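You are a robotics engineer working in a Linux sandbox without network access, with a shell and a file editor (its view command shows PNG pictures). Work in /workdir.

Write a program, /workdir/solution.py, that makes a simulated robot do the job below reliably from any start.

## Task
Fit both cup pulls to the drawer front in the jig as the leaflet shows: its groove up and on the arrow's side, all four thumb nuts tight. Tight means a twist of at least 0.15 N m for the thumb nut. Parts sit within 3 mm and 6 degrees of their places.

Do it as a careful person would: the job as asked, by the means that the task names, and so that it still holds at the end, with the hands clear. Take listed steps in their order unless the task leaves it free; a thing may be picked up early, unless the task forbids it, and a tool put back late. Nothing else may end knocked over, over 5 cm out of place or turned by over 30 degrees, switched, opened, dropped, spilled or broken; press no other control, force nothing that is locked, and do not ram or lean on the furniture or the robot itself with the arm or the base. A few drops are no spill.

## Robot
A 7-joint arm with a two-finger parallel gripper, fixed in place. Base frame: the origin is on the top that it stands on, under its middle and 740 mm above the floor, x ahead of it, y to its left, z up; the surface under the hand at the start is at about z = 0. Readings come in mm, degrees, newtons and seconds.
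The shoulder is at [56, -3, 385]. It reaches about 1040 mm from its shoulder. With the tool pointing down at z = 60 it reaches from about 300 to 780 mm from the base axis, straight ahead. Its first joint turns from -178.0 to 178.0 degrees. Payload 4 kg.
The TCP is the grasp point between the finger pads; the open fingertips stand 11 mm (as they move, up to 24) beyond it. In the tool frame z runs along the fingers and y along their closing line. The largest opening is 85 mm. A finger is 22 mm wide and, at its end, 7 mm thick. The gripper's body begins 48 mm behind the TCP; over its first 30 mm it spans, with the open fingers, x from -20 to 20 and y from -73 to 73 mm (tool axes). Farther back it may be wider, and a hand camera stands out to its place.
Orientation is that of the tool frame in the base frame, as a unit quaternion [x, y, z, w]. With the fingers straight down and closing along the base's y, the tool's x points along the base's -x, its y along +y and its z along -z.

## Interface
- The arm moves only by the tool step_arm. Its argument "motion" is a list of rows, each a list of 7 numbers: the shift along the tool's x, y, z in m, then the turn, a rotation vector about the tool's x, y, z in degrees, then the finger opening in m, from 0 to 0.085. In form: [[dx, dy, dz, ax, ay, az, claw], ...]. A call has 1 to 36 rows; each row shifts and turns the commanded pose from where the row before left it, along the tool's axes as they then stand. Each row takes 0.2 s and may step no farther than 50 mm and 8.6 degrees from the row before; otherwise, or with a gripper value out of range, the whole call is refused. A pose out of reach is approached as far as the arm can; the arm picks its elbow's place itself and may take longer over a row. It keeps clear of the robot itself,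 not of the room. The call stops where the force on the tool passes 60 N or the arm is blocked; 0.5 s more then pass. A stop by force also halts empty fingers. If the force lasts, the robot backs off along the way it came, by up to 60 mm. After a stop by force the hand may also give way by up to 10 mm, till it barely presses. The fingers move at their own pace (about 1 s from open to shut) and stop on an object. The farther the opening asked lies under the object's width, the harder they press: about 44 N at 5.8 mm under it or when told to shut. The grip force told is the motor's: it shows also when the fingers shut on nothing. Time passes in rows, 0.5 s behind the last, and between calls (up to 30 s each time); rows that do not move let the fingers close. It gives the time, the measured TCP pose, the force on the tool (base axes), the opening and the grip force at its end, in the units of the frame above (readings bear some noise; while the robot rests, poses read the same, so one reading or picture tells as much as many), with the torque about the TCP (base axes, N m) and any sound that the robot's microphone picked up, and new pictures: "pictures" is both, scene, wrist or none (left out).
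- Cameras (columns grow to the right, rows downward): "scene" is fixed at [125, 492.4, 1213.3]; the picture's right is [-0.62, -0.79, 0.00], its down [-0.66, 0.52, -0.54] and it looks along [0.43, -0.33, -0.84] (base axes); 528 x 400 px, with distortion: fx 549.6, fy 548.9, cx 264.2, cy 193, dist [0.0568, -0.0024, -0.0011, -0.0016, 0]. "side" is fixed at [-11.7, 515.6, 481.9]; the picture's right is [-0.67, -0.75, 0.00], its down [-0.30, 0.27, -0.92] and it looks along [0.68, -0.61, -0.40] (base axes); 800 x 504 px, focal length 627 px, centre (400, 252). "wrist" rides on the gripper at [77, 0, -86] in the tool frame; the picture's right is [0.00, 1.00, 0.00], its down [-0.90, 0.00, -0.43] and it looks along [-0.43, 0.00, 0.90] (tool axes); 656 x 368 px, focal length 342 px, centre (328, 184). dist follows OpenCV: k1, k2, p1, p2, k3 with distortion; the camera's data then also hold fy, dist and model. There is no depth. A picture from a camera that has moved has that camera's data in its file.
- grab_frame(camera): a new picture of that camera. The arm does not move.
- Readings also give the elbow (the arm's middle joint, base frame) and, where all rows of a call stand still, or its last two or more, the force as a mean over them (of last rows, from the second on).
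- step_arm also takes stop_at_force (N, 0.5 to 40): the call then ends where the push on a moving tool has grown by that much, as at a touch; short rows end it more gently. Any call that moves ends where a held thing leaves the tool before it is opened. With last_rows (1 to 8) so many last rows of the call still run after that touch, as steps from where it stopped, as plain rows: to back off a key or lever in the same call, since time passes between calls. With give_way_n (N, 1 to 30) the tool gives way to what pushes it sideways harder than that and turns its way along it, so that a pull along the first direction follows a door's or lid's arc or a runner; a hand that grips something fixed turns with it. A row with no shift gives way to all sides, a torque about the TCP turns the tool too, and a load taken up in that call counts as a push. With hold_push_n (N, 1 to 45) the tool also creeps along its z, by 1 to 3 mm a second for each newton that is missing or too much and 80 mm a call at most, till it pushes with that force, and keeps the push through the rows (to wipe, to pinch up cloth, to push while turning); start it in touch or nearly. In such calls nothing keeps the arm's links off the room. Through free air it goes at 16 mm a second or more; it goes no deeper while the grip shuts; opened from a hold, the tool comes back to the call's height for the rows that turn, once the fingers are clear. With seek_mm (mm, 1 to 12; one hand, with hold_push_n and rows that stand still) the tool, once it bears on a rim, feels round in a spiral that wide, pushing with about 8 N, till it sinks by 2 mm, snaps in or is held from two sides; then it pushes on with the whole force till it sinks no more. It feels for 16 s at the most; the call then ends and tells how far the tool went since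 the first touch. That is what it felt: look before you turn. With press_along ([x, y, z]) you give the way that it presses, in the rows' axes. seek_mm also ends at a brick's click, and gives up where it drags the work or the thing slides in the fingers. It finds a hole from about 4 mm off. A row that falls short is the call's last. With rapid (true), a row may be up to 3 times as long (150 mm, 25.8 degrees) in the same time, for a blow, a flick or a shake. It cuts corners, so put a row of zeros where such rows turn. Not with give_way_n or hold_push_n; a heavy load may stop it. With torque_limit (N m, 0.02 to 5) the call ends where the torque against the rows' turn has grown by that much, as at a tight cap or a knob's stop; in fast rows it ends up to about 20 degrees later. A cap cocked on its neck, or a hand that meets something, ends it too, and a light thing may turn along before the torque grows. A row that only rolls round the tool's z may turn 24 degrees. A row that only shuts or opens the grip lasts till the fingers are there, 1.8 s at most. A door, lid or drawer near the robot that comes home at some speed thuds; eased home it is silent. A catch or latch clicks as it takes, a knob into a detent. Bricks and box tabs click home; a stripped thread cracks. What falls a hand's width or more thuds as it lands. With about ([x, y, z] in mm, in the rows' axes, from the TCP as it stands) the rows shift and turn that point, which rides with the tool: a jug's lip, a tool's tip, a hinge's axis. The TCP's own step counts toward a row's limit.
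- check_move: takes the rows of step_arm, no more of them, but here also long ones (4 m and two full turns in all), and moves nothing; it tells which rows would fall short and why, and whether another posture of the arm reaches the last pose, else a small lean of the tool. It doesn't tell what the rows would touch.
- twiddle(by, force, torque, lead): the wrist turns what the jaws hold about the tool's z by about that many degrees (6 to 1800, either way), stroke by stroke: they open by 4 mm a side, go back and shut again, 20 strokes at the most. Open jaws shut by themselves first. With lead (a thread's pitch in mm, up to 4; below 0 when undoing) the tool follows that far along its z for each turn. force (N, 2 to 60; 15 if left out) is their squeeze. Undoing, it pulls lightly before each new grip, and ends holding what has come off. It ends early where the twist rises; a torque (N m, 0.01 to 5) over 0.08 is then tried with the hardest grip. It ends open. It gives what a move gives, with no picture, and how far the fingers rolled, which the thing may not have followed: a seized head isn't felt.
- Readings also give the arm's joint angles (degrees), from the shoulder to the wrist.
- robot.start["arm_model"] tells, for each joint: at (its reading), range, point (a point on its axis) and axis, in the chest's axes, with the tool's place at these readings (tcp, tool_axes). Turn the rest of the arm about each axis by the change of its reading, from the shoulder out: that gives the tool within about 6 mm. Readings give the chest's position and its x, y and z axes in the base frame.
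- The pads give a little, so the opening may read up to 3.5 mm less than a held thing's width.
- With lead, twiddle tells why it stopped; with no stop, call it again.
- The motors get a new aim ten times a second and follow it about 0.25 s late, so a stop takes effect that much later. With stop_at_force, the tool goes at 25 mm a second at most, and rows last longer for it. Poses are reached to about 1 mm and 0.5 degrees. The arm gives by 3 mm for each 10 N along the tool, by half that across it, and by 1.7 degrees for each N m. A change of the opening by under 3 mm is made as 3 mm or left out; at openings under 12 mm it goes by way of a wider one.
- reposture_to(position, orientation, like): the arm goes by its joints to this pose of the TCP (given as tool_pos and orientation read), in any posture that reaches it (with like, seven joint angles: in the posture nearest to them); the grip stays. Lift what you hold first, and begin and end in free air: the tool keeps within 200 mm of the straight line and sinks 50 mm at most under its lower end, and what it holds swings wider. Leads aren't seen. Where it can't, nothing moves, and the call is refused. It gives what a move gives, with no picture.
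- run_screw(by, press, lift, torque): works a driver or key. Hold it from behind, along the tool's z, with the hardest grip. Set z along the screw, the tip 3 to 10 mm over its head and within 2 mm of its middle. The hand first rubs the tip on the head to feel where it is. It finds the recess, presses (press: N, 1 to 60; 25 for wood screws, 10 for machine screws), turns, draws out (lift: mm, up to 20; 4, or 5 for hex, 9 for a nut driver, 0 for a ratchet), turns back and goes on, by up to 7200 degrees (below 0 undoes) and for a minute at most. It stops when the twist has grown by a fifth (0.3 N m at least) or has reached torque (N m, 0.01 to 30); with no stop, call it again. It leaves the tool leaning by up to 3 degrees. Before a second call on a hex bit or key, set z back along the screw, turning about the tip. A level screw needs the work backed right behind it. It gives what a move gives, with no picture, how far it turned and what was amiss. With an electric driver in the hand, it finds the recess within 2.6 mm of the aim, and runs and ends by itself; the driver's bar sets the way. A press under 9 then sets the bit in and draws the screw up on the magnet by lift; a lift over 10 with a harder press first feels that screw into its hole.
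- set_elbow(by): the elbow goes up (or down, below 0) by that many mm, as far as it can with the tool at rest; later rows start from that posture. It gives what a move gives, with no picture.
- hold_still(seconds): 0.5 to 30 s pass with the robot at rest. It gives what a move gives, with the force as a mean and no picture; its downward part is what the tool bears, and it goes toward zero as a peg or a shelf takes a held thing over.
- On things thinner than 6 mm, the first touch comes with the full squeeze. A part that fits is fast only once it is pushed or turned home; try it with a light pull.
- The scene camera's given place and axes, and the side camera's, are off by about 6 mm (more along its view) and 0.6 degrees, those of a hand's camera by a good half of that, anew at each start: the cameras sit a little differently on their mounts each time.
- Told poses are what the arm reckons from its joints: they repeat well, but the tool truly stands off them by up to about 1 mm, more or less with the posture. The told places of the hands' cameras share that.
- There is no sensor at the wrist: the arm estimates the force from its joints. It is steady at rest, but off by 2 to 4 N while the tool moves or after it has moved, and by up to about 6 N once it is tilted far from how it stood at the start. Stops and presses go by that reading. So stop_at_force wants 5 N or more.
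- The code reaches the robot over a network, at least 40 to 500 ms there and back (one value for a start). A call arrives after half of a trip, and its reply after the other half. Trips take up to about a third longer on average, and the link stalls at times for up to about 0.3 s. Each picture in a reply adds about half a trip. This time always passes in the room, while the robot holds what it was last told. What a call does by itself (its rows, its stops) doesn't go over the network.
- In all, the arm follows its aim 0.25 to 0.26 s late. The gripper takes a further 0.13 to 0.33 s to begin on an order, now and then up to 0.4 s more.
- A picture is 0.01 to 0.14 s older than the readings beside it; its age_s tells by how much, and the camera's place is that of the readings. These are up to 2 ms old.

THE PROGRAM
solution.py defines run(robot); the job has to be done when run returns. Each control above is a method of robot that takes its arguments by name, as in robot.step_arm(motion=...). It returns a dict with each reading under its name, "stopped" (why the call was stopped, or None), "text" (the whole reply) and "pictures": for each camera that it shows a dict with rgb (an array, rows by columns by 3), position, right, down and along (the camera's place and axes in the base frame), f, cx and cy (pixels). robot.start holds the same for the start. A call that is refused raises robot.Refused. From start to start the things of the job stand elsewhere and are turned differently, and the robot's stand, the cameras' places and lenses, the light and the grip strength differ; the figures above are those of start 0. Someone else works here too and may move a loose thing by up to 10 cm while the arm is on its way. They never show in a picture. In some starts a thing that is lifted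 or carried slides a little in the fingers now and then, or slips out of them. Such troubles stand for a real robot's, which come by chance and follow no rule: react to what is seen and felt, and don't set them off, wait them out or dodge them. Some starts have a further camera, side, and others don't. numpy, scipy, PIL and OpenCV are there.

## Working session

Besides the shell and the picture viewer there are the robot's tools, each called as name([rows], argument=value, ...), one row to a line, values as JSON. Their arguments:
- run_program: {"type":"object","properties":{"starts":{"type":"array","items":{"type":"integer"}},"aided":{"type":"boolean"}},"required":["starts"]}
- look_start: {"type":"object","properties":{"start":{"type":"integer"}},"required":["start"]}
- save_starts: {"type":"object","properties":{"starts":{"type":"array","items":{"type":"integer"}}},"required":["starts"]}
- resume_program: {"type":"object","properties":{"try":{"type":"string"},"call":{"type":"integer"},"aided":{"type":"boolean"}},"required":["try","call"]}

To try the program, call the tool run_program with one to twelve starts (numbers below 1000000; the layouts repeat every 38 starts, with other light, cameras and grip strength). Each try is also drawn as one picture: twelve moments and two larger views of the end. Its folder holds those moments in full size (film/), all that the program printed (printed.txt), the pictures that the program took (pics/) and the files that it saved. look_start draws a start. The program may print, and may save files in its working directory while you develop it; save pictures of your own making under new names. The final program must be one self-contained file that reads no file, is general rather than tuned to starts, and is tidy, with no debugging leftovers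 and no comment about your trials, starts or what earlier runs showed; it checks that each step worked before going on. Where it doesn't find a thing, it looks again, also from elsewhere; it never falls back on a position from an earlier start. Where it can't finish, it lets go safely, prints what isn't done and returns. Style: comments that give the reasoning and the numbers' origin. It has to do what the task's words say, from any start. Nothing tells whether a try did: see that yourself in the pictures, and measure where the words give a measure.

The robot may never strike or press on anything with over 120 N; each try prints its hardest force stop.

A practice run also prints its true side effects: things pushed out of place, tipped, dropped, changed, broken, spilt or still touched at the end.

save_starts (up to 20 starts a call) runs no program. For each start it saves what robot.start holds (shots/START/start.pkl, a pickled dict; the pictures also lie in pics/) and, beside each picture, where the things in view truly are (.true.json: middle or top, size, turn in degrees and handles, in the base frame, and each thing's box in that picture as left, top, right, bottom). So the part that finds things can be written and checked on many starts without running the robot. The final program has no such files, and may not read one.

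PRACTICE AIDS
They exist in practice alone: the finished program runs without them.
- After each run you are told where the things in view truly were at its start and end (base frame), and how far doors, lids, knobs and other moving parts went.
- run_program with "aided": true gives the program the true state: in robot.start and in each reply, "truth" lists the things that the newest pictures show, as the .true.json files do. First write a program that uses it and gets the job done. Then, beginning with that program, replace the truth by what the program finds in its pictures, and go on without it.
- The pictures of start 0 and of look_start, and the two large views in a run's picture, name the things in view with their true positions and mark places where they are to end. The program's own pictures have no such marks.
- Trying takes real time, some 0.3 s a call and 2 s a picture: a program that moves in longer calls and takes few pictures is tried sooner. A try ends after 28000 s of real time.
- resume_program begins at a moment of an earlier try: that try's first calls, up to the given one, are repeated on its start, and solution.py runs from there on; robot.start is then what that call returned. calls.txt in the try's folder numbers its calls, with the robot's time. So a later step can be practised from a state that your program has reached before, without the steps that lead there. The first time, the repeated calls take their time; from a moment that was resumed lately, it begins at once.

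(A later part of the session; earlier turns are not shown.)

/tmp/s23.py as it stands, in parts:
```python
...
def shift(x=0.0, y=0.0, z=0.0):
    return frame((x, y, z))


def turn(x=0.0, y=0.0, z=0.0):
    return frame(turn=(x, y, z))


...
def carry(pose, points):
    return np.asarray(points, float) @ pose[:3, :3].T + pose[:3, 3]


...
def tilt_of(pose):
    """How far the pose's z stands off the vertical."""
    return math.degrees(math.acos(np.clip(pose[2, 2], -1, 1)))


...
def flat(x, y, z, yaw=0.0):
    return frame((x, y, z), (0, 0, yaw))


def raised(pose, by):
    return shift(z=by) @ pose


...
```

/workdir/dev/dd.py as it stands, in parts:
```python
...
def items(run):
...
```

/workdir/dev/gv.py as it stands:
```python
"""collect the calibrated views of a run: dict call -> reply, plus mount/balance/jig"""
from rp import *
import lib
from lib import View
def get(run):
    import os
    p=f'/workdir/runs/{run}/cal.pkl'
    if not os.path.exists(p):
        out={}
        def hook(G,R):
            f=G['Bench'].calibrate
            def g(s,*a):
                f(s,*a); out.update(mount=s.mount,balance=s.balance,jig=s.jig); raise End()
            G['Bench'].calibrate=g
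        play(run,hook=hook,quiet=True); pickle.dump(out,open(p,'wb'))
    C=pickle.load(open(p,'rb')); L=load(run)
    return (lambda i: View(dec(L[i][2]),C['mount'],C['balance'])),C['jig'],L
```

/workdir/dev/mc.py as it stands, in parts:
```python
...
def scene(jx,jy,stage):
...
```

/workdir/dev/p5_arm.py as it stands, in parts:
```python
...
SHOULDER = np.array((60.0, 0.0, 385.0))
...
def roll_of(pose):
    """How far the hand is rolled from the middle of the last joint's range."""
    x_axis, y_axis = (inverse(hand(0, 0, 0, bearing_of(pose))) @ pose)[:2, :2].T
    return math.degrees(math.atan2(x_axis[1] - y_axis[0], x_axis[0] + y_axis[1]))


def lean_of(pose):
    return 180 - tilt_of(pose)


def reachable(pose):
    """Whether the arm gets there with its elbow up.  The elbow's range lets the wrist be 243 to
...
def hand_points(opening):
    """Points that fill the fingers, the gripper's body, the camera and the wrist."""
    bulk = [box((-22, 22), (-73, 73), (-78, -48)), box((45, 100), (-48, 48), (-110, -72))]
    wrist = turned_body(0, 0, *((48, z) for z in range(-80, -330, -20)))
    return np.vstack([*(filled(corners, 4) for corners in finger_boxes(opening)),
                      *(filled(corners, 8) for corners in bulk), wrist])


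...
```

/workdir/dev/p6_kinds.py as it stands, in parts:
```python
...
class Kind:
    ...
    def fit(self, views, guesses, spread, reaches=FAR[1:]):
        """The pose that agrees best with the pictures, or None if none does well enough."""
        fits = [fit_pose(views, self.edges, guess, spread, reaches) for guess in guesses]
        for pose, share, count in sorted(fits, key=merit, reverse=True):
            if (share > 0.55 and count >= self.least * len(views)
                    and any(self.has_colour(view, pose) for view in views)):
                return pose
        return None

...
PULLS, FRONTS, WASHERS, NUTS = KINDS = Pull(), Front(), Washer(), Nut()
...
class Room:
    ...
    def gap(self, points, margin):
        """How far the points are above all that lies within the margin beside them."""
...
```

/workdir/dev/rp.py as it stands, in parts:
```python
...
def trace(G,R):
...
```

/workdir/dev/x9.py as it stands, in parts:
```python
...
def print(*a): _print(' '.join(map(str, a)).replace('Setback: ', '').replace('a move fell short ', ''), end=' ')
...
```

View /workdir/v/a.png

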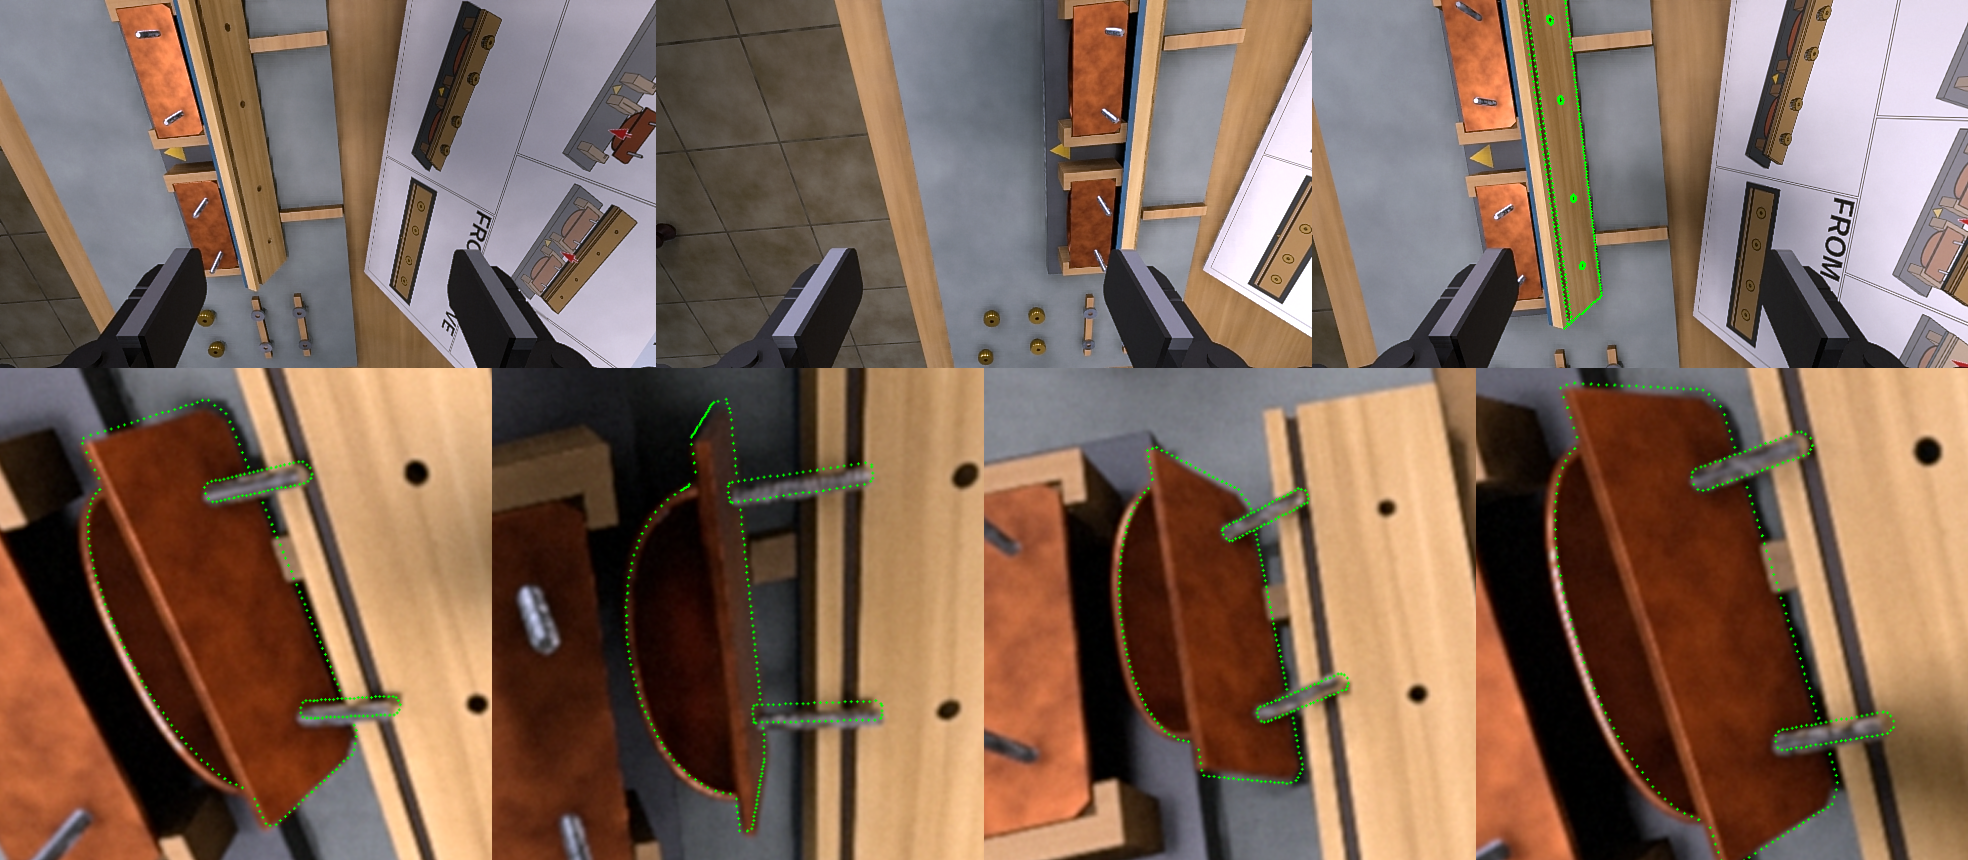

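```bash
cd /workdir/dev; cat > /tmp/t.py <<'EOF'
from mc import *
jig,room=scene(600,-40,1)
pose=flat(690.9,54.4,26,-2.3)@turn(y=-1.2)@turn(x=-129)
for g in PULLS.grips:
    t=pose@g.pose
    if lean_of(t)<=50 and g.width>60 and g.cost<56:
        w=carry(t,(0,0,-310))-SHOULDER
        print(g.cost,'lean %.0f roll %.0f span %.0f'%(lean_of(t),roll_of(t),np.linalg.norm(w)),reachable(t),reachable(t@shift(z=-35)),reachable(raised(t,70)),'gap %.1f %.1f'%(room.gap(carry(t,hand_points(69)),0),room.gap(carry(t@shift(z=-35),hand_points(81)),0)))
EOF
PYTHONPATH=. python /tmp/t.py; cat > pset.py <<'EOF'
"""collect pull view pairs with measured poses"""
import gv,re,glob,pickle
from lib import *
S=[]
extra={'022_start18':[(56,(807.1,-90.2,36.8,-1,9.3,116.8))],'022_start20':[(52,(811.4,-147,27.3,-31.1,.9,113))],'024_start23':[(79,(730.4,-149.4,33.8,2,1.5,64)),(81,(730.4,-149.4,33.8,2,1.5,64))]}
for run in sorted(r.split('/')[-1] for r in glob.glob('/workdir/runs/024_start*'))+['022_start18','022_start20']:
    V,jig,L=gv.get(run); items=list(extra.get(run,[])); seen=[]
    if run.startswith('024'):
        for l in open(f'/workdir/runs/{run}/trace.txt'):
            m=re.match(r'#(\d+) measure pull \((.*?)\)',l)
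            if m:
                p=tuple(map(float,m[2].replace('|',' ').split()))
                if not any(np.allclose(p,q,atol=3) for q in seen): seen.append(p); items.append((int(m[1]),p))
    for i,p in items:
        j=max(k for k in range(i) if L[k][2].get('pictures'))
        S.append((run,i,flat(*p[:4])@turn(y=p[4])@turn(x=p[5]),[V(j),V(i)]))
pickle.dump([(r,i,P,[v.__dict__ for v in vs]) for r,i,P,vs in S],open('/tmp/pset.pkl','wb')); print(len(S),[round(tilt_of(s[2])) for s in S])
EOF
python pset.py
```

```text
47 [0, 28, 1, 1, 1, 0, 1, 1, 43, 1, 0, 0, 0, 113, 132, 0, 62, 25, 0, 1, 1, 1, 0, 0, 25, 30, 29, 1, 64, 64, 1, 18, 1, 0, 1, 15, 1, 26, 29, 1, 1, 1, 25, 7, 1, 116, 113]Traceback (most recent call last):
  File "/tmp/t.py", line 1, in <module>
    from mc import *
  File "/workdir/dev/mc.py", line 2, in <module>
    from lib import *
  File "/workdir/dev/lib.py", line 3, in <module>
    exec(compile(_src,'parts','exec'))
    ~~~~^^^^^^^^^^^^^^^^^^^^^^^^^^^^^^
  File "parts", line 8, in <module>
    im=cv2.resize(np.ascontiguousarray(im),None,fx=scale,fy=scale,interpolation=cv2.INTER_CUBIC)
    ^^^^^^
ModuleNotFoundError: No module named 'cv2'
```

```bash
cd /workdir/dev; ls; wc -l p*.py; cat mk.sh; cat p1_geom.py p2_vision.py
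```

```text
a1.py
a2.py
a3.py
a4.py
a5.py
a6.py
a7.py
a8.py
b1.py
b2.py
base.py
c1.py
c2.py
c3.py
c4.py
cal.pkl
cal.py
cl.py
cl2.py
data.py
dd.py
e1.py
e2.py
e3.py
ed.py
ed1.py
gv.py
h1.py
h2.py
h3.py
h4.py
h5.py
h6.py
hs.py
hue.py
hue2.py
jl.py
lastv.py
lib.py
mc.py
mc2.py
mk.sh
mont.py
mv.py
old
oor.py
ortho.py
p1_geom.py
p2_vision.py
p3_parts.py
p4_find.py
p5_arm.py
p6_kinds.py
p7_bench.py
p8_job.py
pl.py
pset.py
rb.py
rp.py
sk.py
sl.py
sl2.py
st.py
st2.py
st3.py
st4.py
t1.py
t10.py
t11.py
t12.py
t13.py
t2.py
t3.py
t4.py
t5.py
t6.py
t7.py
t8.py
t9.py
tw.py
tw2.py
v1.py
w2.py
ws.py
x1.py
x2.py
x3.py
x4.py
x5.py
x6.py
x7.py
x8.py
x9.py
xh.py
xl.py
  110 p1_geom.py
  293 p2_vision.py
  104 p3_parts.py
  207 p4_find.py
  163 p5_arm.py
  356 p6_kinds.py
  273 p7_bench.py
  319 p8_job.py
   20 pl.py
   17 pset.py
 1862 total
#!/bin/bash
# usage: mk.sh experiment.py  -> solution.py = parts + experiment
cd /workdir/dev; cat p[0-9]*_*.py $@ > ../solution.py; python -m py_compile ../solution.py
import contextlib
import functools
import itertools
import math
import re
from collections import Counter, namedtuple

import cv2
import numpy as np
from scipy.spatial.transform import Rotation


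# ------------------------------------------------------------------ poses (mm, degrees)

def frame(at=(0, 0, 0), turn=(0, 0, 0)):
    """A 4 x 4 pose from a position and a rotation vector."""
    pose = np.eye(4)
    pose[:3, :3] = Rotation.from_rotvec(np.asarray(turn, float), degrees=True).as_matrix()
    pose[:3, 3] = at
    return pose


def shift(x=0.0, y=0.0, z=0.0):
    return frame((x, y, z))


def turn(x=0.0, y=0.0, z=0.0):
    return frame(turn=(x, y, z))


def inverse(pose):
    out = np.eye(4)
    out[:3, :3] = pose[:3, :3].T
    out[:3, 3] = -pose[:3, :3].T @ pose[:3, 3]
    return out


def carry(pose, points):
    return np.asarray(points, float) @ pose[:3, :3].T + pose[:3, 3]


def rotvec(pose):
    return Rotation.from_matrix(pose[:3, :3]).as_rotvec(degrees=True)


def yaw_of(pose):
    return math.degrees(math.atan2(pose[1, 0], pose[0, 0]))


def tilt_of(pose):
    """How far the pose's z stands off the vertical."""
    return math.degrees(math.acos(np.clip(pose[2, 2], -1, 1)))


def wrap(angle, period=360.0):
    return (angle + period / 2) % period - period / 2


def flat(x, y, z, yaw=0.0):
    return frame((x, y, z), (0, 0, yaw))


def raised(pose, by):
    return shift(z=by) @ pose


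def between(first, second, share):
    """The pose that share of the way from one pose to another."""
    pose = first @ frame(turn=share * rotvec(inverse(first) @ second))
    pose[:3, 3] = first[:3, 3] + share * (second[:3, 3] - first[:3, 3])
    return pose


def apart(first, second):
    """Distance and angle between two poses."""
    step = inverse(first) @ second
    return np.linalg.norm(step[:3, 3]), np.linalg.norm(rotvec(step))


def beside_by(first, second):
    """The level distance between two poses."""
    return np.linalg.norm(first[:2, 3] - second[:2, 3])


def resting(pose, points, floor):
    """The pose at the height at which a body stands on a floor."""
    return raised(pose, floor - carry(pose, points)[:, 2].min())


def box(x, y, z):
    return np.array([(a, b, c) for a in x for b in y for c in z], float)


def filled(points, step):
    """A lattice through the box round some points."""
    return box(*(np.linspace(low, high, 1 + math.ceil((high - low) / step))
                 for low, high in zip(points.min(0), points.max(0))))


def hand(x, y, z, yaw=0.0, lean=0.0):
    """A tool pose with the fingers down.  At yaw 0 they close along y and the camera is on
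    the far side, which is the middle of the last joint's range.  A lean points them outward."""
    return flat(x, y, z, yaw) @ turn(y=-lean) @ turn(x=180)


def tip_length(opening):
    """How far the fingertips stand beyond the TCP: they swing on links of 57 mm, from 11 mm
    when open to 24 mm when nearly shut."""
    return math.sqrt(57.0 ** 2 - (opening / 2 - 5.5) ** 2) - 32.8


# ------------------------------------------------------------------ the hand camera

# The camera's nominal mount (robot data); its axes are the picture's right, down and along.
NOMINAL_MOUNT = shift(77, 0, -86) @ turn(y=-25.5) @ turn(z=90)

# Colour weights that are high on a thing and low beside it; ANY takes an edge of any colours.
LIGHT = (0.7, 0.3, 0.0)
DARK = (-0.7, -0.3, 0.0)
STEEL = (-1.0, 0.0, 1.0)
COPPER = (1.0, -1.5, 0.0)
ANY = (0.0, 0.0, 0.0)


def tool_pose(reply):
    """The tool's pose; a picture's axes are told more finely than the quaternion."""
    pose = np.eye(4)
    picture = (reply.get("pictures") or {}).get("wrist")
    if picture:
        axes = np.array([picture["right"], picture["down"], picture["along"]], float).T
        pose[:3, :3] = Rotation.from_matrix(axes @ NOMINAL_MOUNT[:3, :3].T).as_matrix()
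    else:
        pose[:3, :3] = Rotation.from_quat(reply["orientation"]).as_matrix()
    pose[:3, 3] = reply["tool_pos"]
    return pose


def finger_boxes(opening):
    """Pad, finger and knuckle of either side as boxes in the tool frame."""
    tip, half = tip_length(opening), opening / 2
    for side in (-1, 1):
        yield box((-11, 11), (side * half, side * (half + 8)), (tip - 38, tip))
        yield box((-8, 8), (side * (half + 6), side * (half + 15)), (tip - 45, tip - 12))
        yield box((-19, 19), (side * (half - 1), side * (half + 45)), (tip - 62, tip - 43))


def hues(colours):
    """Redness and yellowness, which don't change with the brightness.  With the mat made grey
    they are 0.3 and 0.4 on wood, 0.7 and 0.7 on copper, 0.25 and 0.75 on brass, 0 on steel."""
    logs = np.log(colours + 5.0)
    return logs[..., 0] - logs[..., 1], logs[..., 1] - logs[..., 2]


class View:
    """A picture of the hand camera with the pose that it was taken from."""

    def __init__(self, reply, mount=NOMINAL_MOUNT, balance=(1, 1, 1), margin=4):
        picture = reply["pictures"]["wrist"]
        self.rgb = picture["rgb"][..., :3].astype(np.float32) * np.float32(balance)
        self.full = 255 * balance[0]
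        self.smooth = cv2.GaussianBlur(self.rgb, (0, 0), 0.7)
        self.linear = cv2.GaussianBlur((self.rgb / 255) ** 2.2, (0, 0), 0.7)
        self.focal = picture["f"]
        self.centre = np.array([picture["cx"], picture["cy"]]) - 0.5
        self.tool = tool_pose(reply)
        self.opening = reply["grip_width"]
        self.mount = mount
        self.camera = self.tool @ mount
        self.free = np.ones(self.rgb.shape[:2], np.uint8)
        for corners in finger_boxes(self.opening):
            self.hide(carry(self.tool, corners), margin)

    def glaring(self, colours):
        """Where the red has run over, so that the hue tells nothing."""
        return colours[..., 0] > 0.95 * self.full

    def eye(self, pose):
        """The camera's place in a thing's frame."""
        return (inverse(pose) @ self.camera)[:3, 3]

    def pixels(self, in_camera):
        return in_camera[..., :2] / np.maximum(in_camera[..., 2:], 1.0) * self.focal + self.centre

    def project(self, points):
        return self.pixels(carry(inverse(self.camera), points))

    def shows(self, pose):
        """Whether a thing there would lie well within the picture."""
        return bool(self.usable(self.project(pose[:3, 3]), 50))

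    def in_line(self, first, second):
        return np.linalg.norm(self.project(first[:3, 3]) - self.project(second[:3, 3])) < 8

    def tells_apart(self, first, second, points):
        """Whether a body looks different at two poses, by more than a fit's own error."""
        here, there = (self.project(carry(pose, points)) for pose in (first, second))
        seen = self.usable(here) | self.usable(there)
        return seen.any() and np.linalg.norm(here - there, axis=1)[seen].mean() > 2

    def on_plane(self, pixel, z):
        """Where the ray through a pixel meets the level plane at height z."""
        ray = self.camera[:3, :3] @ np.append((np.asarray(pixel) - self.centre) / self.focal, 1)
        return self.camera[:3, 3] + ray * (z - self.camera[2, 3]) / ray[2]

    def along_sight(self, pose, rise):
        """A pose that much higher which lies at the same place in the picture."""
        sight = self.camera[:3, 3] - pose[:3, 3]
        return shift(*sight * rise / sight[2]) @ pose

    def outline(self, points):
        return cv2.convexHull(np.round(np.clip(self.project(points), -4e3, 4e3)).astype(np.int32))

    def hide(self, points, margin=3):
        """Takes what lies behind this convex body out of use."""
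        hull = self.outline(points)
        cv2.fillConvexPoly(self.free, hull, 0)
        cv2.polylines(self.free, [hull], True, 0, 2 * margin)

    def usable(self, pixels, border=2):
        rows, columns = self.free.shape
        u, v = np.round(pixels[..., 0]).astype(int), np.round(pixels[..., 1]).astype(int)
        inside = (u >= border) & (u < columns - border) & (v >= border) & (v < rows - border)
        return inside & (self.free[np.clip(v, 0, rows - 1), np.clip(u, 0, columns - 1)] > 0)

    def sample(self, pixels, image=None):
        grid = np.ascontiguousarray(pixels, np.float32).reshape(-1, pixels.shape[-2], 2)
        values = cv2.remap(self.smooth if image is None else image, grid, None,
                           cv2.INTER_LINEAR, borderMode=cv2.BORDER_REPLICATE)
        return values.reshape(pixels.shape[:-1] + values.shape[2:])

    def plan(self, middle, half, z, scale):
        """The level plane at height z as seen from above (columns along x, rows along y):
        colours, where they are valid, and the place of the first pixel."""
        half = np.broadcast_to(half, 2)
        xs, ys = (m + np.arange(-h, h, 1 / scale) for m, h in zip(middle, half))
        points = np.stack([*np.meshgrid(xs, ys), np.full((len(ys), len(xs)), z)], -1)
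        pixels = self.project(points)
        return self.sample(pixels), self.usable(pixels), np.array([xs[0], ys[0]])


# ------------------------------------------------------------------ fitting edge models
# An edge model is an array with a row for each sample: point, direction and colour weights.
# Seen from the camera, the thing lies to the left of the direction.

# How many pixels far an edge is sought, round by round, after a good or a rough guess.
NEAR = (6, 4, 2.5, 1.5)
FAR = (12, 9, 6, 4, 2.5, 1.5)


def line(a, b, tone, step=2.0, trim=1.0):
    a, b = np.asarray(a, float), np.asarray(b, float)
    length = np.linalg.norm(b - a)
    along = np.linspace(trim, length - trim, max(2, round(length / step)))[:, None]
    direction = (b - a) / length
    return np.hstack([a + along * direction, np.tile([*direction, *tone], (len(along), 1))])


def polygon(corners, z, tone, step=2.0, skip=()):
    """The sides of a level face whose corners run counterclockwise."""
    count = len(corners)
    return np.vstack([line((*corners[i], z), (*corners[(i + 1) % count], z), tone, step)
                      for i in range(count) if i not in skip])


def circle(x, y, z, radius, tone, count=24, start=0.0, span=360.0):
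    angle = np.radians(start + (np.arange(count) + 0.5) * span / count)
    cos, sin, one = np.cos(angle), np.sin(angle), np.ones(count)
    return np.column_stack([x + radius * cos, y + radius * sin, z * one, -sin, cos, 0 * one,
                            np.outer(one, tone)])


def silhouette(body, eye, tone, step=2.0):
    """The outline of a convex body (a cloud of points) as seen from the eye."""
    corners = body[cv2.convexHull(as_seen(body, body, eye), returnPoints=False)[:, 0]]
    sides = np.roll(corners, -1, 0) - corners
    lengths = np.linalg.norm(sides, axis=1)
    ends = np.cumsum(lengths)
    count = round(ends[-1] / step)
    along = (np.arange(count) + 0.5) * ends[-1] / count
    side = np.searchsorted(ends, along)
    direction = sides[side] / lengths[side, None]
    points = corners[side] + direction * (along - ends[side] + lengths[side])[:, None]
    return np.hstack([points, direction, np.tile(tone, (count, 1))])


def as_seen(points, body, eye):
    """Points in the plane through the body that faces the eye."""
    back = eye - body.mean(0)
    distance = np.linalg.norm(back)
    axes = Rotation.align_vectors([back], [(0, 0, 1)])[0].as_matrix()
    local = (points - eye) @ axes
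    return np.float32(local[:, :2] * distance / np.maximum(-local[:, 2:], 1.0))


def beside(edges, body, eye, margin=1.0):
    """The edges that the eye doesn't see in line with a convex body."""
    hull = cv2.convexHull(as_seen(body, body, eye))[:, 0]
    sides = np.roll(hull, -1, 0) - hull
    outward = sides[:, ::-1] * (1, -1) / np.linalg.norm(sides, axis=1, keepdims=True)
    outside = as_seen(edges[:, :3], body, eye) @ outward.T - (hull * outward).sum(1)
    return edges[outside.max(1) > margin]


def turned_body(x, y, *rings):
    """A body that is round about an upright axis, from its radius at some heights."""
    return np.vstack([circle(x, y, z, radius, ANY, 36)[:, :3] for radius, z in rings])


def moved(pose, edges):
    return np.hstack([carry(pose, edges[:, :3]), edges[:, 3:6] @ pose[:3, :3].T, edges[:, 6:]])


def find_edges(view, to_camera, edges, reach):
    """Looks across each model edge, up to reach pixels far, for the picture's edge.  Gives
    the samples in sight, the pixels found, their normals and the contrast there."""
    seen = moved(to_camera, edges)
    at = view.pixels(seen[:, :3])
    along = view.pixels(seen[:, :3] + 0.1 * seen[:, 3:6]) - at
    along /= np.linalg.norm(along, axis=1, keepdims=True) + 1e-9
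    inward = np.column_stack([along[:, 1], -along[:, 0]])
    keep = (seen[:, 2] > 20) & view.usable(at + 2 * inward) & view.usable(at - 2 * inward)
    edges, at, along, inward = edges[keep], at[keep], along[keep], inward[keep]
    if not len(edges):
        return edges, at, inward, np.zeros(0)
    steps = np.arange(-reach - 2.5, reach + 2.51, 0.5)
    across = at[:, None] + steps[None, :, None] * inward[:, None]
    profile = sum(view.sample(across + k * along[:, None]) for k in (-1, 0, 1)) / 3
    rise = profile[:, 4:] - profile[:, :-4]
    tone = edges[:, 6:]
    slope = np.where(tone.any(1)[:, None], np.einsum("nsc,nc->ns", rise, tone),
                     np.linalg.norm(rise, axis=2) / 1.7)
    # Contrast is what exceeds the grain, against the brightness nearby; so it holds in shadow.
    slope = (slope - 2.5) / (profile.mean((1, 2))[:, None] + 15)
    steps = steps[2:-2]
    peak = (slope[:, 3:-3] >= slope[:, 2:-4]) & (slope[:, 3:-3] >= slope[:, 4:-2])
    contrast = np.where(peak, np.clip(slope[:, 3:-3], 0, None), 0)
    best = np.argmax(contrast * np.exp(-0.5 * (steps[3:-3] / reach) ** 2), 1)
    rows = np.arange(len(edges))
    # The lens blurs light, not picture values: the edge's middle is found in linear light.
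    light = sum(view.sample(across + k * along[:, None], view.linear) for k in (-1, 0, 1))
    window = (light[:, 4:] - light[:, :-4])[rows[:, None], best[:, None] + np.arange(7)]
    window = np.einsum("nsc,nc->ns", window, window[:, 3])
    top = np.argmax(window[:, 1:-1], 1) + 1
    before, middle, after = (window[rows, top + k] for k in (-1, 0, 1))
    fine = np.clip((after - before) / np.maximum(2 * middle - before - after, 1e-12), -1, 1)
    offset = steps[best + top] + 0.25 * fine
    return edges, at + offset[:, None] * inward, inward, contrast[rows, best]


def fit(groups, spread, reaches, faint=0.05):
    """Robust least squares of edge models on pictures.  A group is a view, a model (an array,
    or a function of the camera's place in the model's frame) and a function that gives the
    model's pose in the camera's frame from the unknowns.  These start at zero and are
    expected within spread.  Gives the unknowns and, for each group, how many samples are in
    sight and how many of them lie within a pixel of an edge."""
    spread = np.asarray(spread, float)
    unknown = np.zeros(len(spread))
    for reach in reaches:
        found = []
        for view, model, place in groups:
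            pose = place(unknown)
            edges = model(inverse(pose)[:3, 3]) if callable(model) else model
            found.append(find_edges(view, pose, edges, reach))

        def misses(values):
            return [((view.pixels(carry(place(values), edges[:, :3])) - at) * normal).sum(1)
                    for (view, _, place), (edges, at, normal, _) in zip(groups, found)]

        trust = np.clip(np.concatenate([f[3] for f in found]) / faint - 0.5, 0, 2) / 2
        miss = np.concatenate(misses(unknown))
        slopes = np.column_stack([(np.concatenate(misses(unknown + 1e-3 * step)) - miss) / 1e-3
                                  for step in np.diag(spread)])
        change = np.zeros(len(spread))
        for width in (reach, reach / 2, reach / 3, reach / 3, reach / 3):
            weight = trust / (1 + ((miss + slopes @ change) / width) ** 2) ** 2
            weighted = slopes.T * weight
            change = -np.linalg.solve(weighted @ slopes + np.eye(len(spread)),
                                      weighted @ miss + unknown / spread)
        unknown = unknown + change * spread
    support = [(len(miss), int(np.sum((np.abs(miss) < 1.0) & (f[3] > faint))))
               for miss, f in zip(misses(unknown), found)]
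    return unknown, support


def fit_pose(views, model, guess, spread, reaches=NEAR, axes=None):
    """Fits a thing's pose; spread is the room along and about its own axes, or the given ones.
    Gives the pose, the share of the samples in sight that agree, and how many do."""
    axes = guess if axes is None else axes
    last = inverse(axes) @ guess

    def placer(first):
        return lambda values: first @ frame(values[:3], values[3:]) @ last

    values, support = fit([(view, model, placer(inverse(view.camera) @ axes)) for view in views],
                          np.maximum(spread, 1e-4), reaches)
    in_sight, agree = np.sum(support, 0)
    return placer(axes)(values), agree / max(in_sight, 1), agree


def merit(found):
    _, share, count = found
    return share * count
```

```bash
cd /workdir/dev; cat p3_parts.py p4_find.py
```

```text
# ------------------------------------------------------------------ the kit's shapes
# Sizes were measured in calibrated pictures.  The jig's frame lies on the table under its
# middle, with x along it and y towards the arrow.

MAT_Z = 9.0
JIG_BASE_Z = 25.0
RAIL_Z = 17.0                  # the rails under the washers
REST_Z = 38.0                  # the tops of a pull's rest
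POCKET_Z = 54.0                # ... and of the jig's blocks
PLATE_Z = 54.5                 # a pull's plate stands a little proud of them
POCKETS = (75.0, -75.0)
STUD_X, STUD_Y, STUD_LENGTH, STUD_RADIUS = 32.0, -6.0, 32.0, 2.5
STUDS = (107.0, 43.0, -43.0, -107.0)
FRONT_WIDTH, FRONT_THICK, HOLE_Y = 58.0, 16.0, -6.0
FRONT_Z = PLATE_Z + FRONT_THICK
STUD_Z = PLATE_Z + STUD_LENGTH
WASHER_WIDTH, WASHER_THICK = 18.0, 3.0
NUT_THICK = 13.0
PITCH = 0.8                    # M5


# The jig has two cradles, each a pair of blocks with a pocket; a pull's rest is a third and a
# fourth.  A cradle's frame lies between the tops of its blocks.
BLOCK_TOP = polygon([(-62, 28), (-62, -28), (-44, -28), (-44, -21.5), (-44, 21.5), (-44, 28)],
                    0, LIGHT, skip=(3,))
CRADLE_EDGES = np.vstack([BLOCK_TOP, moved(turn(z=180), BLOCK_TOP)])
CRADLE = [box((side * 44, side * 62), (-28, 28), (0,)) for side in (-1, 1)]
JIG_EDGES = np.vstack([moved(shift(x, 0, POCKET_Z), CRADLE_EDGES) for x in POCKETS])
JIG_BASE = box((-160, 160), (-40, 40), (JIG_BASE_Z,))
MAT = box((-360, 360), (-140, 180), (MAT_Z,))

# A pull's frame lies in the middle of its plate's stud side; its cup opens towards +y.
PLATE = np.array([(side * x, y, z) for side in (-1, 1) for z in (-3, 0)
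                  for x, y in ((53, 21), (53, -16.5), (48.5, -21))], float)
CUP = np.array([(42 * math.cos(a) * math.cos(b), 20 - 38 * math.sin(b),
                 -3 - 22 * math.sin(a) * math.cos(b))
                for a in np.linspace(0, math.pi, 19) for b in np.linspace(0, 1.5, 6)])


def stud_body(x, y, foot, tip):
    return turned_body(x, y, (STUD_RADIUS, foot), (STUD_RADIUS, tip - 1), (1.7, tip))


PULL_STUDS = [stud_body(x, STUD_Y, 0, STUD_LENGTH) for x in (-STUD_X, STUD_X)]
PULL = np.vstack([PLATE, CUP, *PULL_STUDS])


def pull_edges(eye):
    copper = np.vstack([beside(silhouette(PLATE, eye, COPPER), CUP, eye),
                        beside(silhouette(CUP, eye, COPPER), PLATE, eye)])
    studs = np.vstack([silhouette(stud, eye, STEEL, 1.5) for stud in PULL_STUDS])
    if eye[2] < 0:
        studs = beside(beside(studs, PLATE, eye), CUP, eye)
    for stud in PULL_STUDS:
        copper = beside(copper, stud, eye)
    return np.vstack([copper, studs])


# The front's frame lies in the middle of its grooved face; the groove is on the +y side.
FRONT = box((-150, 150), (-FRONT_WIDTH / 2, FRONT_WIDTH / 2), (-FRONT_THICK, 0))


def front_edges(eye):
    """The groove and holes, and those edges of the face that hide the side behind them."""
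    half = FRONT_WIDTH / 2
    shown = [i for i, out in enumerate((-eye[1] - half, eye[0] - 150, eye[1] - half, -eye[0] - 150))
             if out > -2]
    edges = [polygon([(-150, 18), (150, 18), (150, 23), (-150, 23)], 0, DARK, 4, skip=(1, 3)),
             *(circle(x, HOLE_Y, 0, 3.1, DARK, 20) for x in STUDS)]
    if len(shown) < 4:
        edges.append(polygon([(-150, -half), (150, -half), (150, half), (-150, half)], 0, LIGHT,
                             3, skip=shown))
    return np.vstack(edges)


# A washer's or nut's frame lies in the middle of its top.
WASHER = turned_body(0, 0, (WASHER_WIDTH / 2, -WASHER_THICK), (WASHER_WIDTH / 2, 0))
# Its side mirrors what it lies on, so only the rims of its top are clear.
WASHER_EDGES = np.vstack([circle(0, 0, 0, WASHER_WIDTH / 2, ANY, 38), circle(0, 0, 0, 3, ANY, 12)])
STUD_OVER_WASHER = stud_body(0, 0, 0, STUD_Z - FRONT_Z - WASHER_THICK)
NUT_HEAD = turned_body(0, 0, (10.2, -9), (10.85, -8.3), (10.85, -0.7), (10.2, 0))
NUT_COLLAR = turned_body(0, 0, (7.0, -NUT_THICK), (7.0, -9))


def nut_edges(eye):
    """The outline of head and collar, the bore in the face that is turned to the eye, and the
    near rim of the collar, which tells its two faces apart."""
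    edges = [beside(silhouette(body, eye, ANY, 1.5), other, eye, 0.3)
             for body, other in itertools.permutations((NUT_HEAD, NUT_COLLAR))]
    bore = circle(0, 0, 0, 2.7, DARK, 20)
    if eye[2] > 0.3 * np.linalg.norm(eye):
        edges.append(bore)
    elif eye[2] < -0.3 * np.linalg.norm(eye):
        rim = circle(0, 0, 0, 7.0, LIGHT, 10, math.degrees(math.atan2(-eye[1], eye[0])) - 60, 120)
        edges.append(moved(shift(z=-NUT_THICK) @ turn(x=180), np.vstack([bore, rim])))
    return np.vstack(edges)


def stud_edges(eye):
    """A stud's sides, in a frame at its tip.  Its ends are lost in gleam and dark."""
    edges = silhouette(stud_body(0, 0, -12, 0), eye, STEEL, 0.8)
    return edges[np.abs(edges[:, 5]) > 0.9]


# ------------------------------------------------------------------ finding things in a picture

def best_matches(layers, origin, scale, pattern, yaws):
    """Turns and slides a pattern (a function of x and y that gives a value for each layer)
    over a plan; gives score, x, y and yaw for each yaw, the best first."""
    reach = np.arange(-170, 170.1, 1 / scale)
    x, y = np.meshgrid(reach, reach)
    pad = len(reach) // 2
    layers = [np.pad(np.float32(layer), pad) for layer in layers]
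    found = []
    for yaw in yaws:
        cos, sin = math.cos(math.radians(yaw)), math.sin(math.radians(yaw))
        stencils = pattern(cos * x + sin * y, cos * y - sin * x)
        score = sum(cv2.matchTemplate(layer, np.float32(stencil), cv2.TM_CCORR)
                    for layer, stencil in zip(layers, stencils))
        _, top, _, at = cv2.minMaxLoc(score)
        found.append((top, *(origin + np.array(at) / scale), yaw))
    return sorted(found, reverse=True)


def contrast_of(inside, outside):
    """A stencil that gives the mean inside less the mean outside."""
    return inside / inside.sum() - outside / outside.sum()


def plan_in_sight(view, z, scale):
    """The plan of all that a picture shows of a level, to 450 mm from the camera."""
    rows, columns = view.free.shape
    corners = np.array([view.on_plane((u, v), z)[:2] for u in (0, columns) for v in (0, rows)])
    corners = np.clip(corners, view.camera[:2, 3] - 450, view.camera[:2, 3] + 450)
    low, high = corners.min(0), corners.max(0)
    return view.plan((low + high) / 2, (high - low) / 2, z, scale)


def find_jig(view):
    """The jig, up to a half turn: four wooden blocks in a row on a grey base."""
    def pattern(x, y):
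        blocks = (np.abs(np.abs(np.abs(x) - 75) - 53) < 9) & (np.abs(y) < 28)
        return [contrast_of(blocks, (np.abs(x) < 160) & (np.abs(y) < 42) & ~blocks)]

    colours, valid, origin = plan_in_sight(view, POCKET_Z, 0.4)
    warmth = np.where(valid, np.clip(sum(hues(colours)), 0, 0.9), 0.3)
    fits = [fit_pose([view], JIG_EDGES, flat(x, y, 0, yaw), (5, 5, 8, 0, 0, 3), FAR[1:])
            for _, x, y, yaw in best_matches([warmth], origin, 0.4, pattern, range(-90, 90, 3))[:3]]
    pose, share, count = max(fits, key=lambda found: found[2])
    return pose if share > 0.6 and count > 0.5 * len(JIG_EDGES) else None


def find_rests(view, z):
    """The cradles whose tops are at this height."""
    def pattern(x, y):
        blocks = (np.abs(np.abs(x) - 53) < 9) & (np.abs(y) < 28)
        return [contrast_of(blocks, (np.abs(np.abs(x) - 60) < 16) & (np.abs(y) < 42) & ~blocks)]

    colours, valid, origin = plan_in_sight(view, z, 0.5)
    # The table is wood too, so only patches under 34 mm wide count.
    wood = cv2.morphologyEx(np.uint8(is_wood(colours) & valid), cv2.MORPH_TOPHAT,
                            np.ones((17, 17), np.uint8))
    rests = []
    for _ in range(5):
        _, x, y, yaw = best_matches([wood], origin, 0.5, pattern, range(-90, 90, 6))[0]
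        pose, share, count = fit_pose([view], CRADLE_EDGES, flat(x, y, z, yaw), (4, 4, 0, 0, 0, 3),
                                      FAR)
        if share > 0.5 and count > 0.4 * len(CRADLE_EDGES):
            rests.append(pose)
        for block in CRADLE:
            corners = (carry(pose, block)[:, :2] - origin) * 0.5
            cv2.fillConvexPoly(wood, cv2.convexHull(np.int32(corners)), 0)
    return rests


def arrow_side(views, jig):
    """1 or -1: on which side of the jig's middle the yellow arrow lies; 0 if it isn't seen."""
    def yellow(side):
        spot = carry(jig, box((-3, 0, 3), side * np.array((20, 23, 26)), (JIG_BASE_Z,)))
        return max(is_brass(colours_at(view, spot)).sum() for view in views) / len(spot)

    return int(yellow(1) > 0.6) - int(yellow(-1) > 0.6)


def colours_at(view, points):
    pixels = view.project(points)
    return view.sample(pixels[None])[0][view.usable(pixels)]


def is_wood(colours):
    red, yellow = hues(colours)
    return (red > 0.15) & (red < 0.45) & (yellow > 0.2)


def is_brass(colours):
    red, yellow = hues(colours)
    return (yellow - red > 0.27) & (yellow > 0.35)


def is_copper(colours):
    """Its sheen washes it out to wood's redness, but leaves it less yellow."""
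    red, yellow = hues(colours)
    return (red > 0.47) | (red > np.maximum(yellow + 0.04, 0.22))


def is_steel(colours):
    red, yellow = hues(colours)
    return (np.abs(red) < 0.17) & (yellow < 0.15)


def find_front(view, levels):
    """The front, groove up: a wooden strip with a dark line and four dark holes."""
    def pattern(x, y):
        face = (np.abs(x) < 150) & (np.abs(y) < 29)
        groove = face & (np.abs(y - 20.5) < 3)
        holes = np.hypot(np.abs(np.abs(x) - 75) - STUD_X, y - HOLE_Y) < 4
        around = (np.abs(x) < 165) & (np.abs(y) < 40) & ~face
        return [contrast_of(groove, face) + 0.6 * contrast_of(holes, face),
                0.3 * contrast_of(face, around)]

    fits = []
    for z in levels:
        colours, valid, origin = plan_in_sight(view, z, 0.5)
        light = np.log(colours[..., 0] + 10)
        closed = cv2.morphologyEx(light, cv2.MORPH_CLOSE, np.ones((7, 7), np.uint8))
        wood = cv2.medianBlur(np.uint8(sum(hues(colours)) > 0.35), 7) * valid
        layers = [np.minimum(closed - light, 0.7) * wood, wood]
        for _, x, y, yaw in best_matches(layers, origin, 0.5, pattern, range(-180, 180, 2))[:2]:
            fits.append(fit_pose([view], front_edges, flat(x, y, z, yaw), (5, 3, 6, 1, 1, 2)))
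    pose, share, count = max(fits, key=lambda found: found[2])
    return [pose] if share > 0.6 and count > 150 else []


def colour_map(view, colour):
    """1 on a colour, -1 off it, and 0 where glare, shadow or a finger leaves it open."""
    votes = np.where(colour(view.smooth), 1.0, -1.0)
    votes[(votes < 0) & view.glaring(view.smooth)] = 0.3
    votes[(votes < 0) & (view.smooth[..., 0] < 25)] = 0
    return np.float32(votes * view.free)


def cover(view, votes, bodies, pose, slide=0):
    """How many pixels of its colour, less those of other colours, a part at this pose would
    cover, and by how many pixels it was slid for that."""
    hulls = [view.outline(carry(pose, body)) for body in bodies]
    left, top, width, height = cv2.boundingRect(np.vstack(hulls))
    stencil = np.zeros((height, width), np.float32)
    for hull in hulls:
        cv2.fillConvexPoly(stencil, hull - (left, top), 1.0)
    window = cv2.warpAffine(votes, np.float32([[1, 0, slide - left], [0, 1, slide - top]]),
                            (width + 2 * slide, height + 2 * slide))
    _, score, _, at = cv2.minMaxLoc(cv2.matchTemplate(window, stencil, cv2.TM_CCORR))
    return score, np.array(at) - slide


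def find_by_colour(view, kind, stances, spread):
    """The parts of a kind that has a colour of its own.  Its outline in each stance is slid over
    each patch of that colour, and the best are fitted to the edges, which tell them apart."""
    votes, parts = colour_map(view, kind.colour), []
    left = votes > 0.5
    length = np.ptp(kind.points[:, 0]) * view.focal / (view.camera[2, 3] - stances[0][2, 3])
    for _ in range(7):
        _, deepest, _, seed = cv2.minMaxLoc(cv2.distanceTransform(np.uint8(left), cv2.DIST_L2, 5))
        if deepest < 2 + 0.045 * length:
            break
        guesses = []
        for pose in map(np.copy, stances):
            pose[:3, 3] = view.on_plane(seed, pose[2, 3])
            score, slid = cover(view, votes, kind.bodies[:2], pose, round(0.4 * length) + 4)
            pose[:3, 3] = view.on_plane(seed + slid, pose[2, 3])
            guesses.append((score, pose))
        guesses.sort(key=lambda guess: -guess[0])
        pose = kind.fit([view], [pose for _, pose in guesses[:14]], spread)
        taken = np.zeros(left.shape, np.uint8)
        cv2.circle(taken, seed, round(0.25 * length) + 3, 1, -1)
        if pose is not None:
            parts.append(pose)
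            cv2.fillConvexPoly(taken, view.outline(carry(pose, np.vstack(kind.bodies[:2]))), 1)
            votes[taken > 0] = -1
        left &= taken == 0
    return parts


def peaks(score, origin, scale, least, spacing):
    score = score.copy()
    while True:
        _, top, _, at = cv2.minMaxLoc(score)
        if top < least:
            return
        yield origin + np.array(at) / scale
        cv2.circle(score, at, round(spacing * scale), 0.0, -1)


def washer_spots(view, z):
    """Where edges of any colours run round a washer's rim and hole at this height."""
    scale = 1.5
    colours, valid, origin = plan_in_sight(view, z, scale)
    logs = cv2.GaussianBlur(np.log(colours + 10), (0, 0), 1.0)
    along_x, along_y = (cv2.Sobel(logs, -1, dx, 1 - dx) * valid[..., None] for dx in (1, 0))
    score = np.zeros(valid.shape, np.float32)
    for angle in np.arange(8) * math.pi / 8:
        cos, sin = math.cos(angle), math.sin(angle)
        across = np.linalg.norm(cos * along_x + sin * along_y, axis=2)
        along = np.linalg.norm(cos * along_y - sin * along_x, axis=2)
        edge = np.float32(np.clip((across - along) / (across + 0.1), 0, 1))
        for radius, weight in ((9, 0.7), (-9, 0.7), (3, 0.3), (-3, 0.3)):
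            move = np.float32([[1, 0, radius * scale * cos], [0, 1, radius * scale * sin]])
            score += weight / 16 * cv2.warpAffine(edge, move, edge.shape[::-1])
    return peaks(score, origin, scale, 0.25, 12)
```

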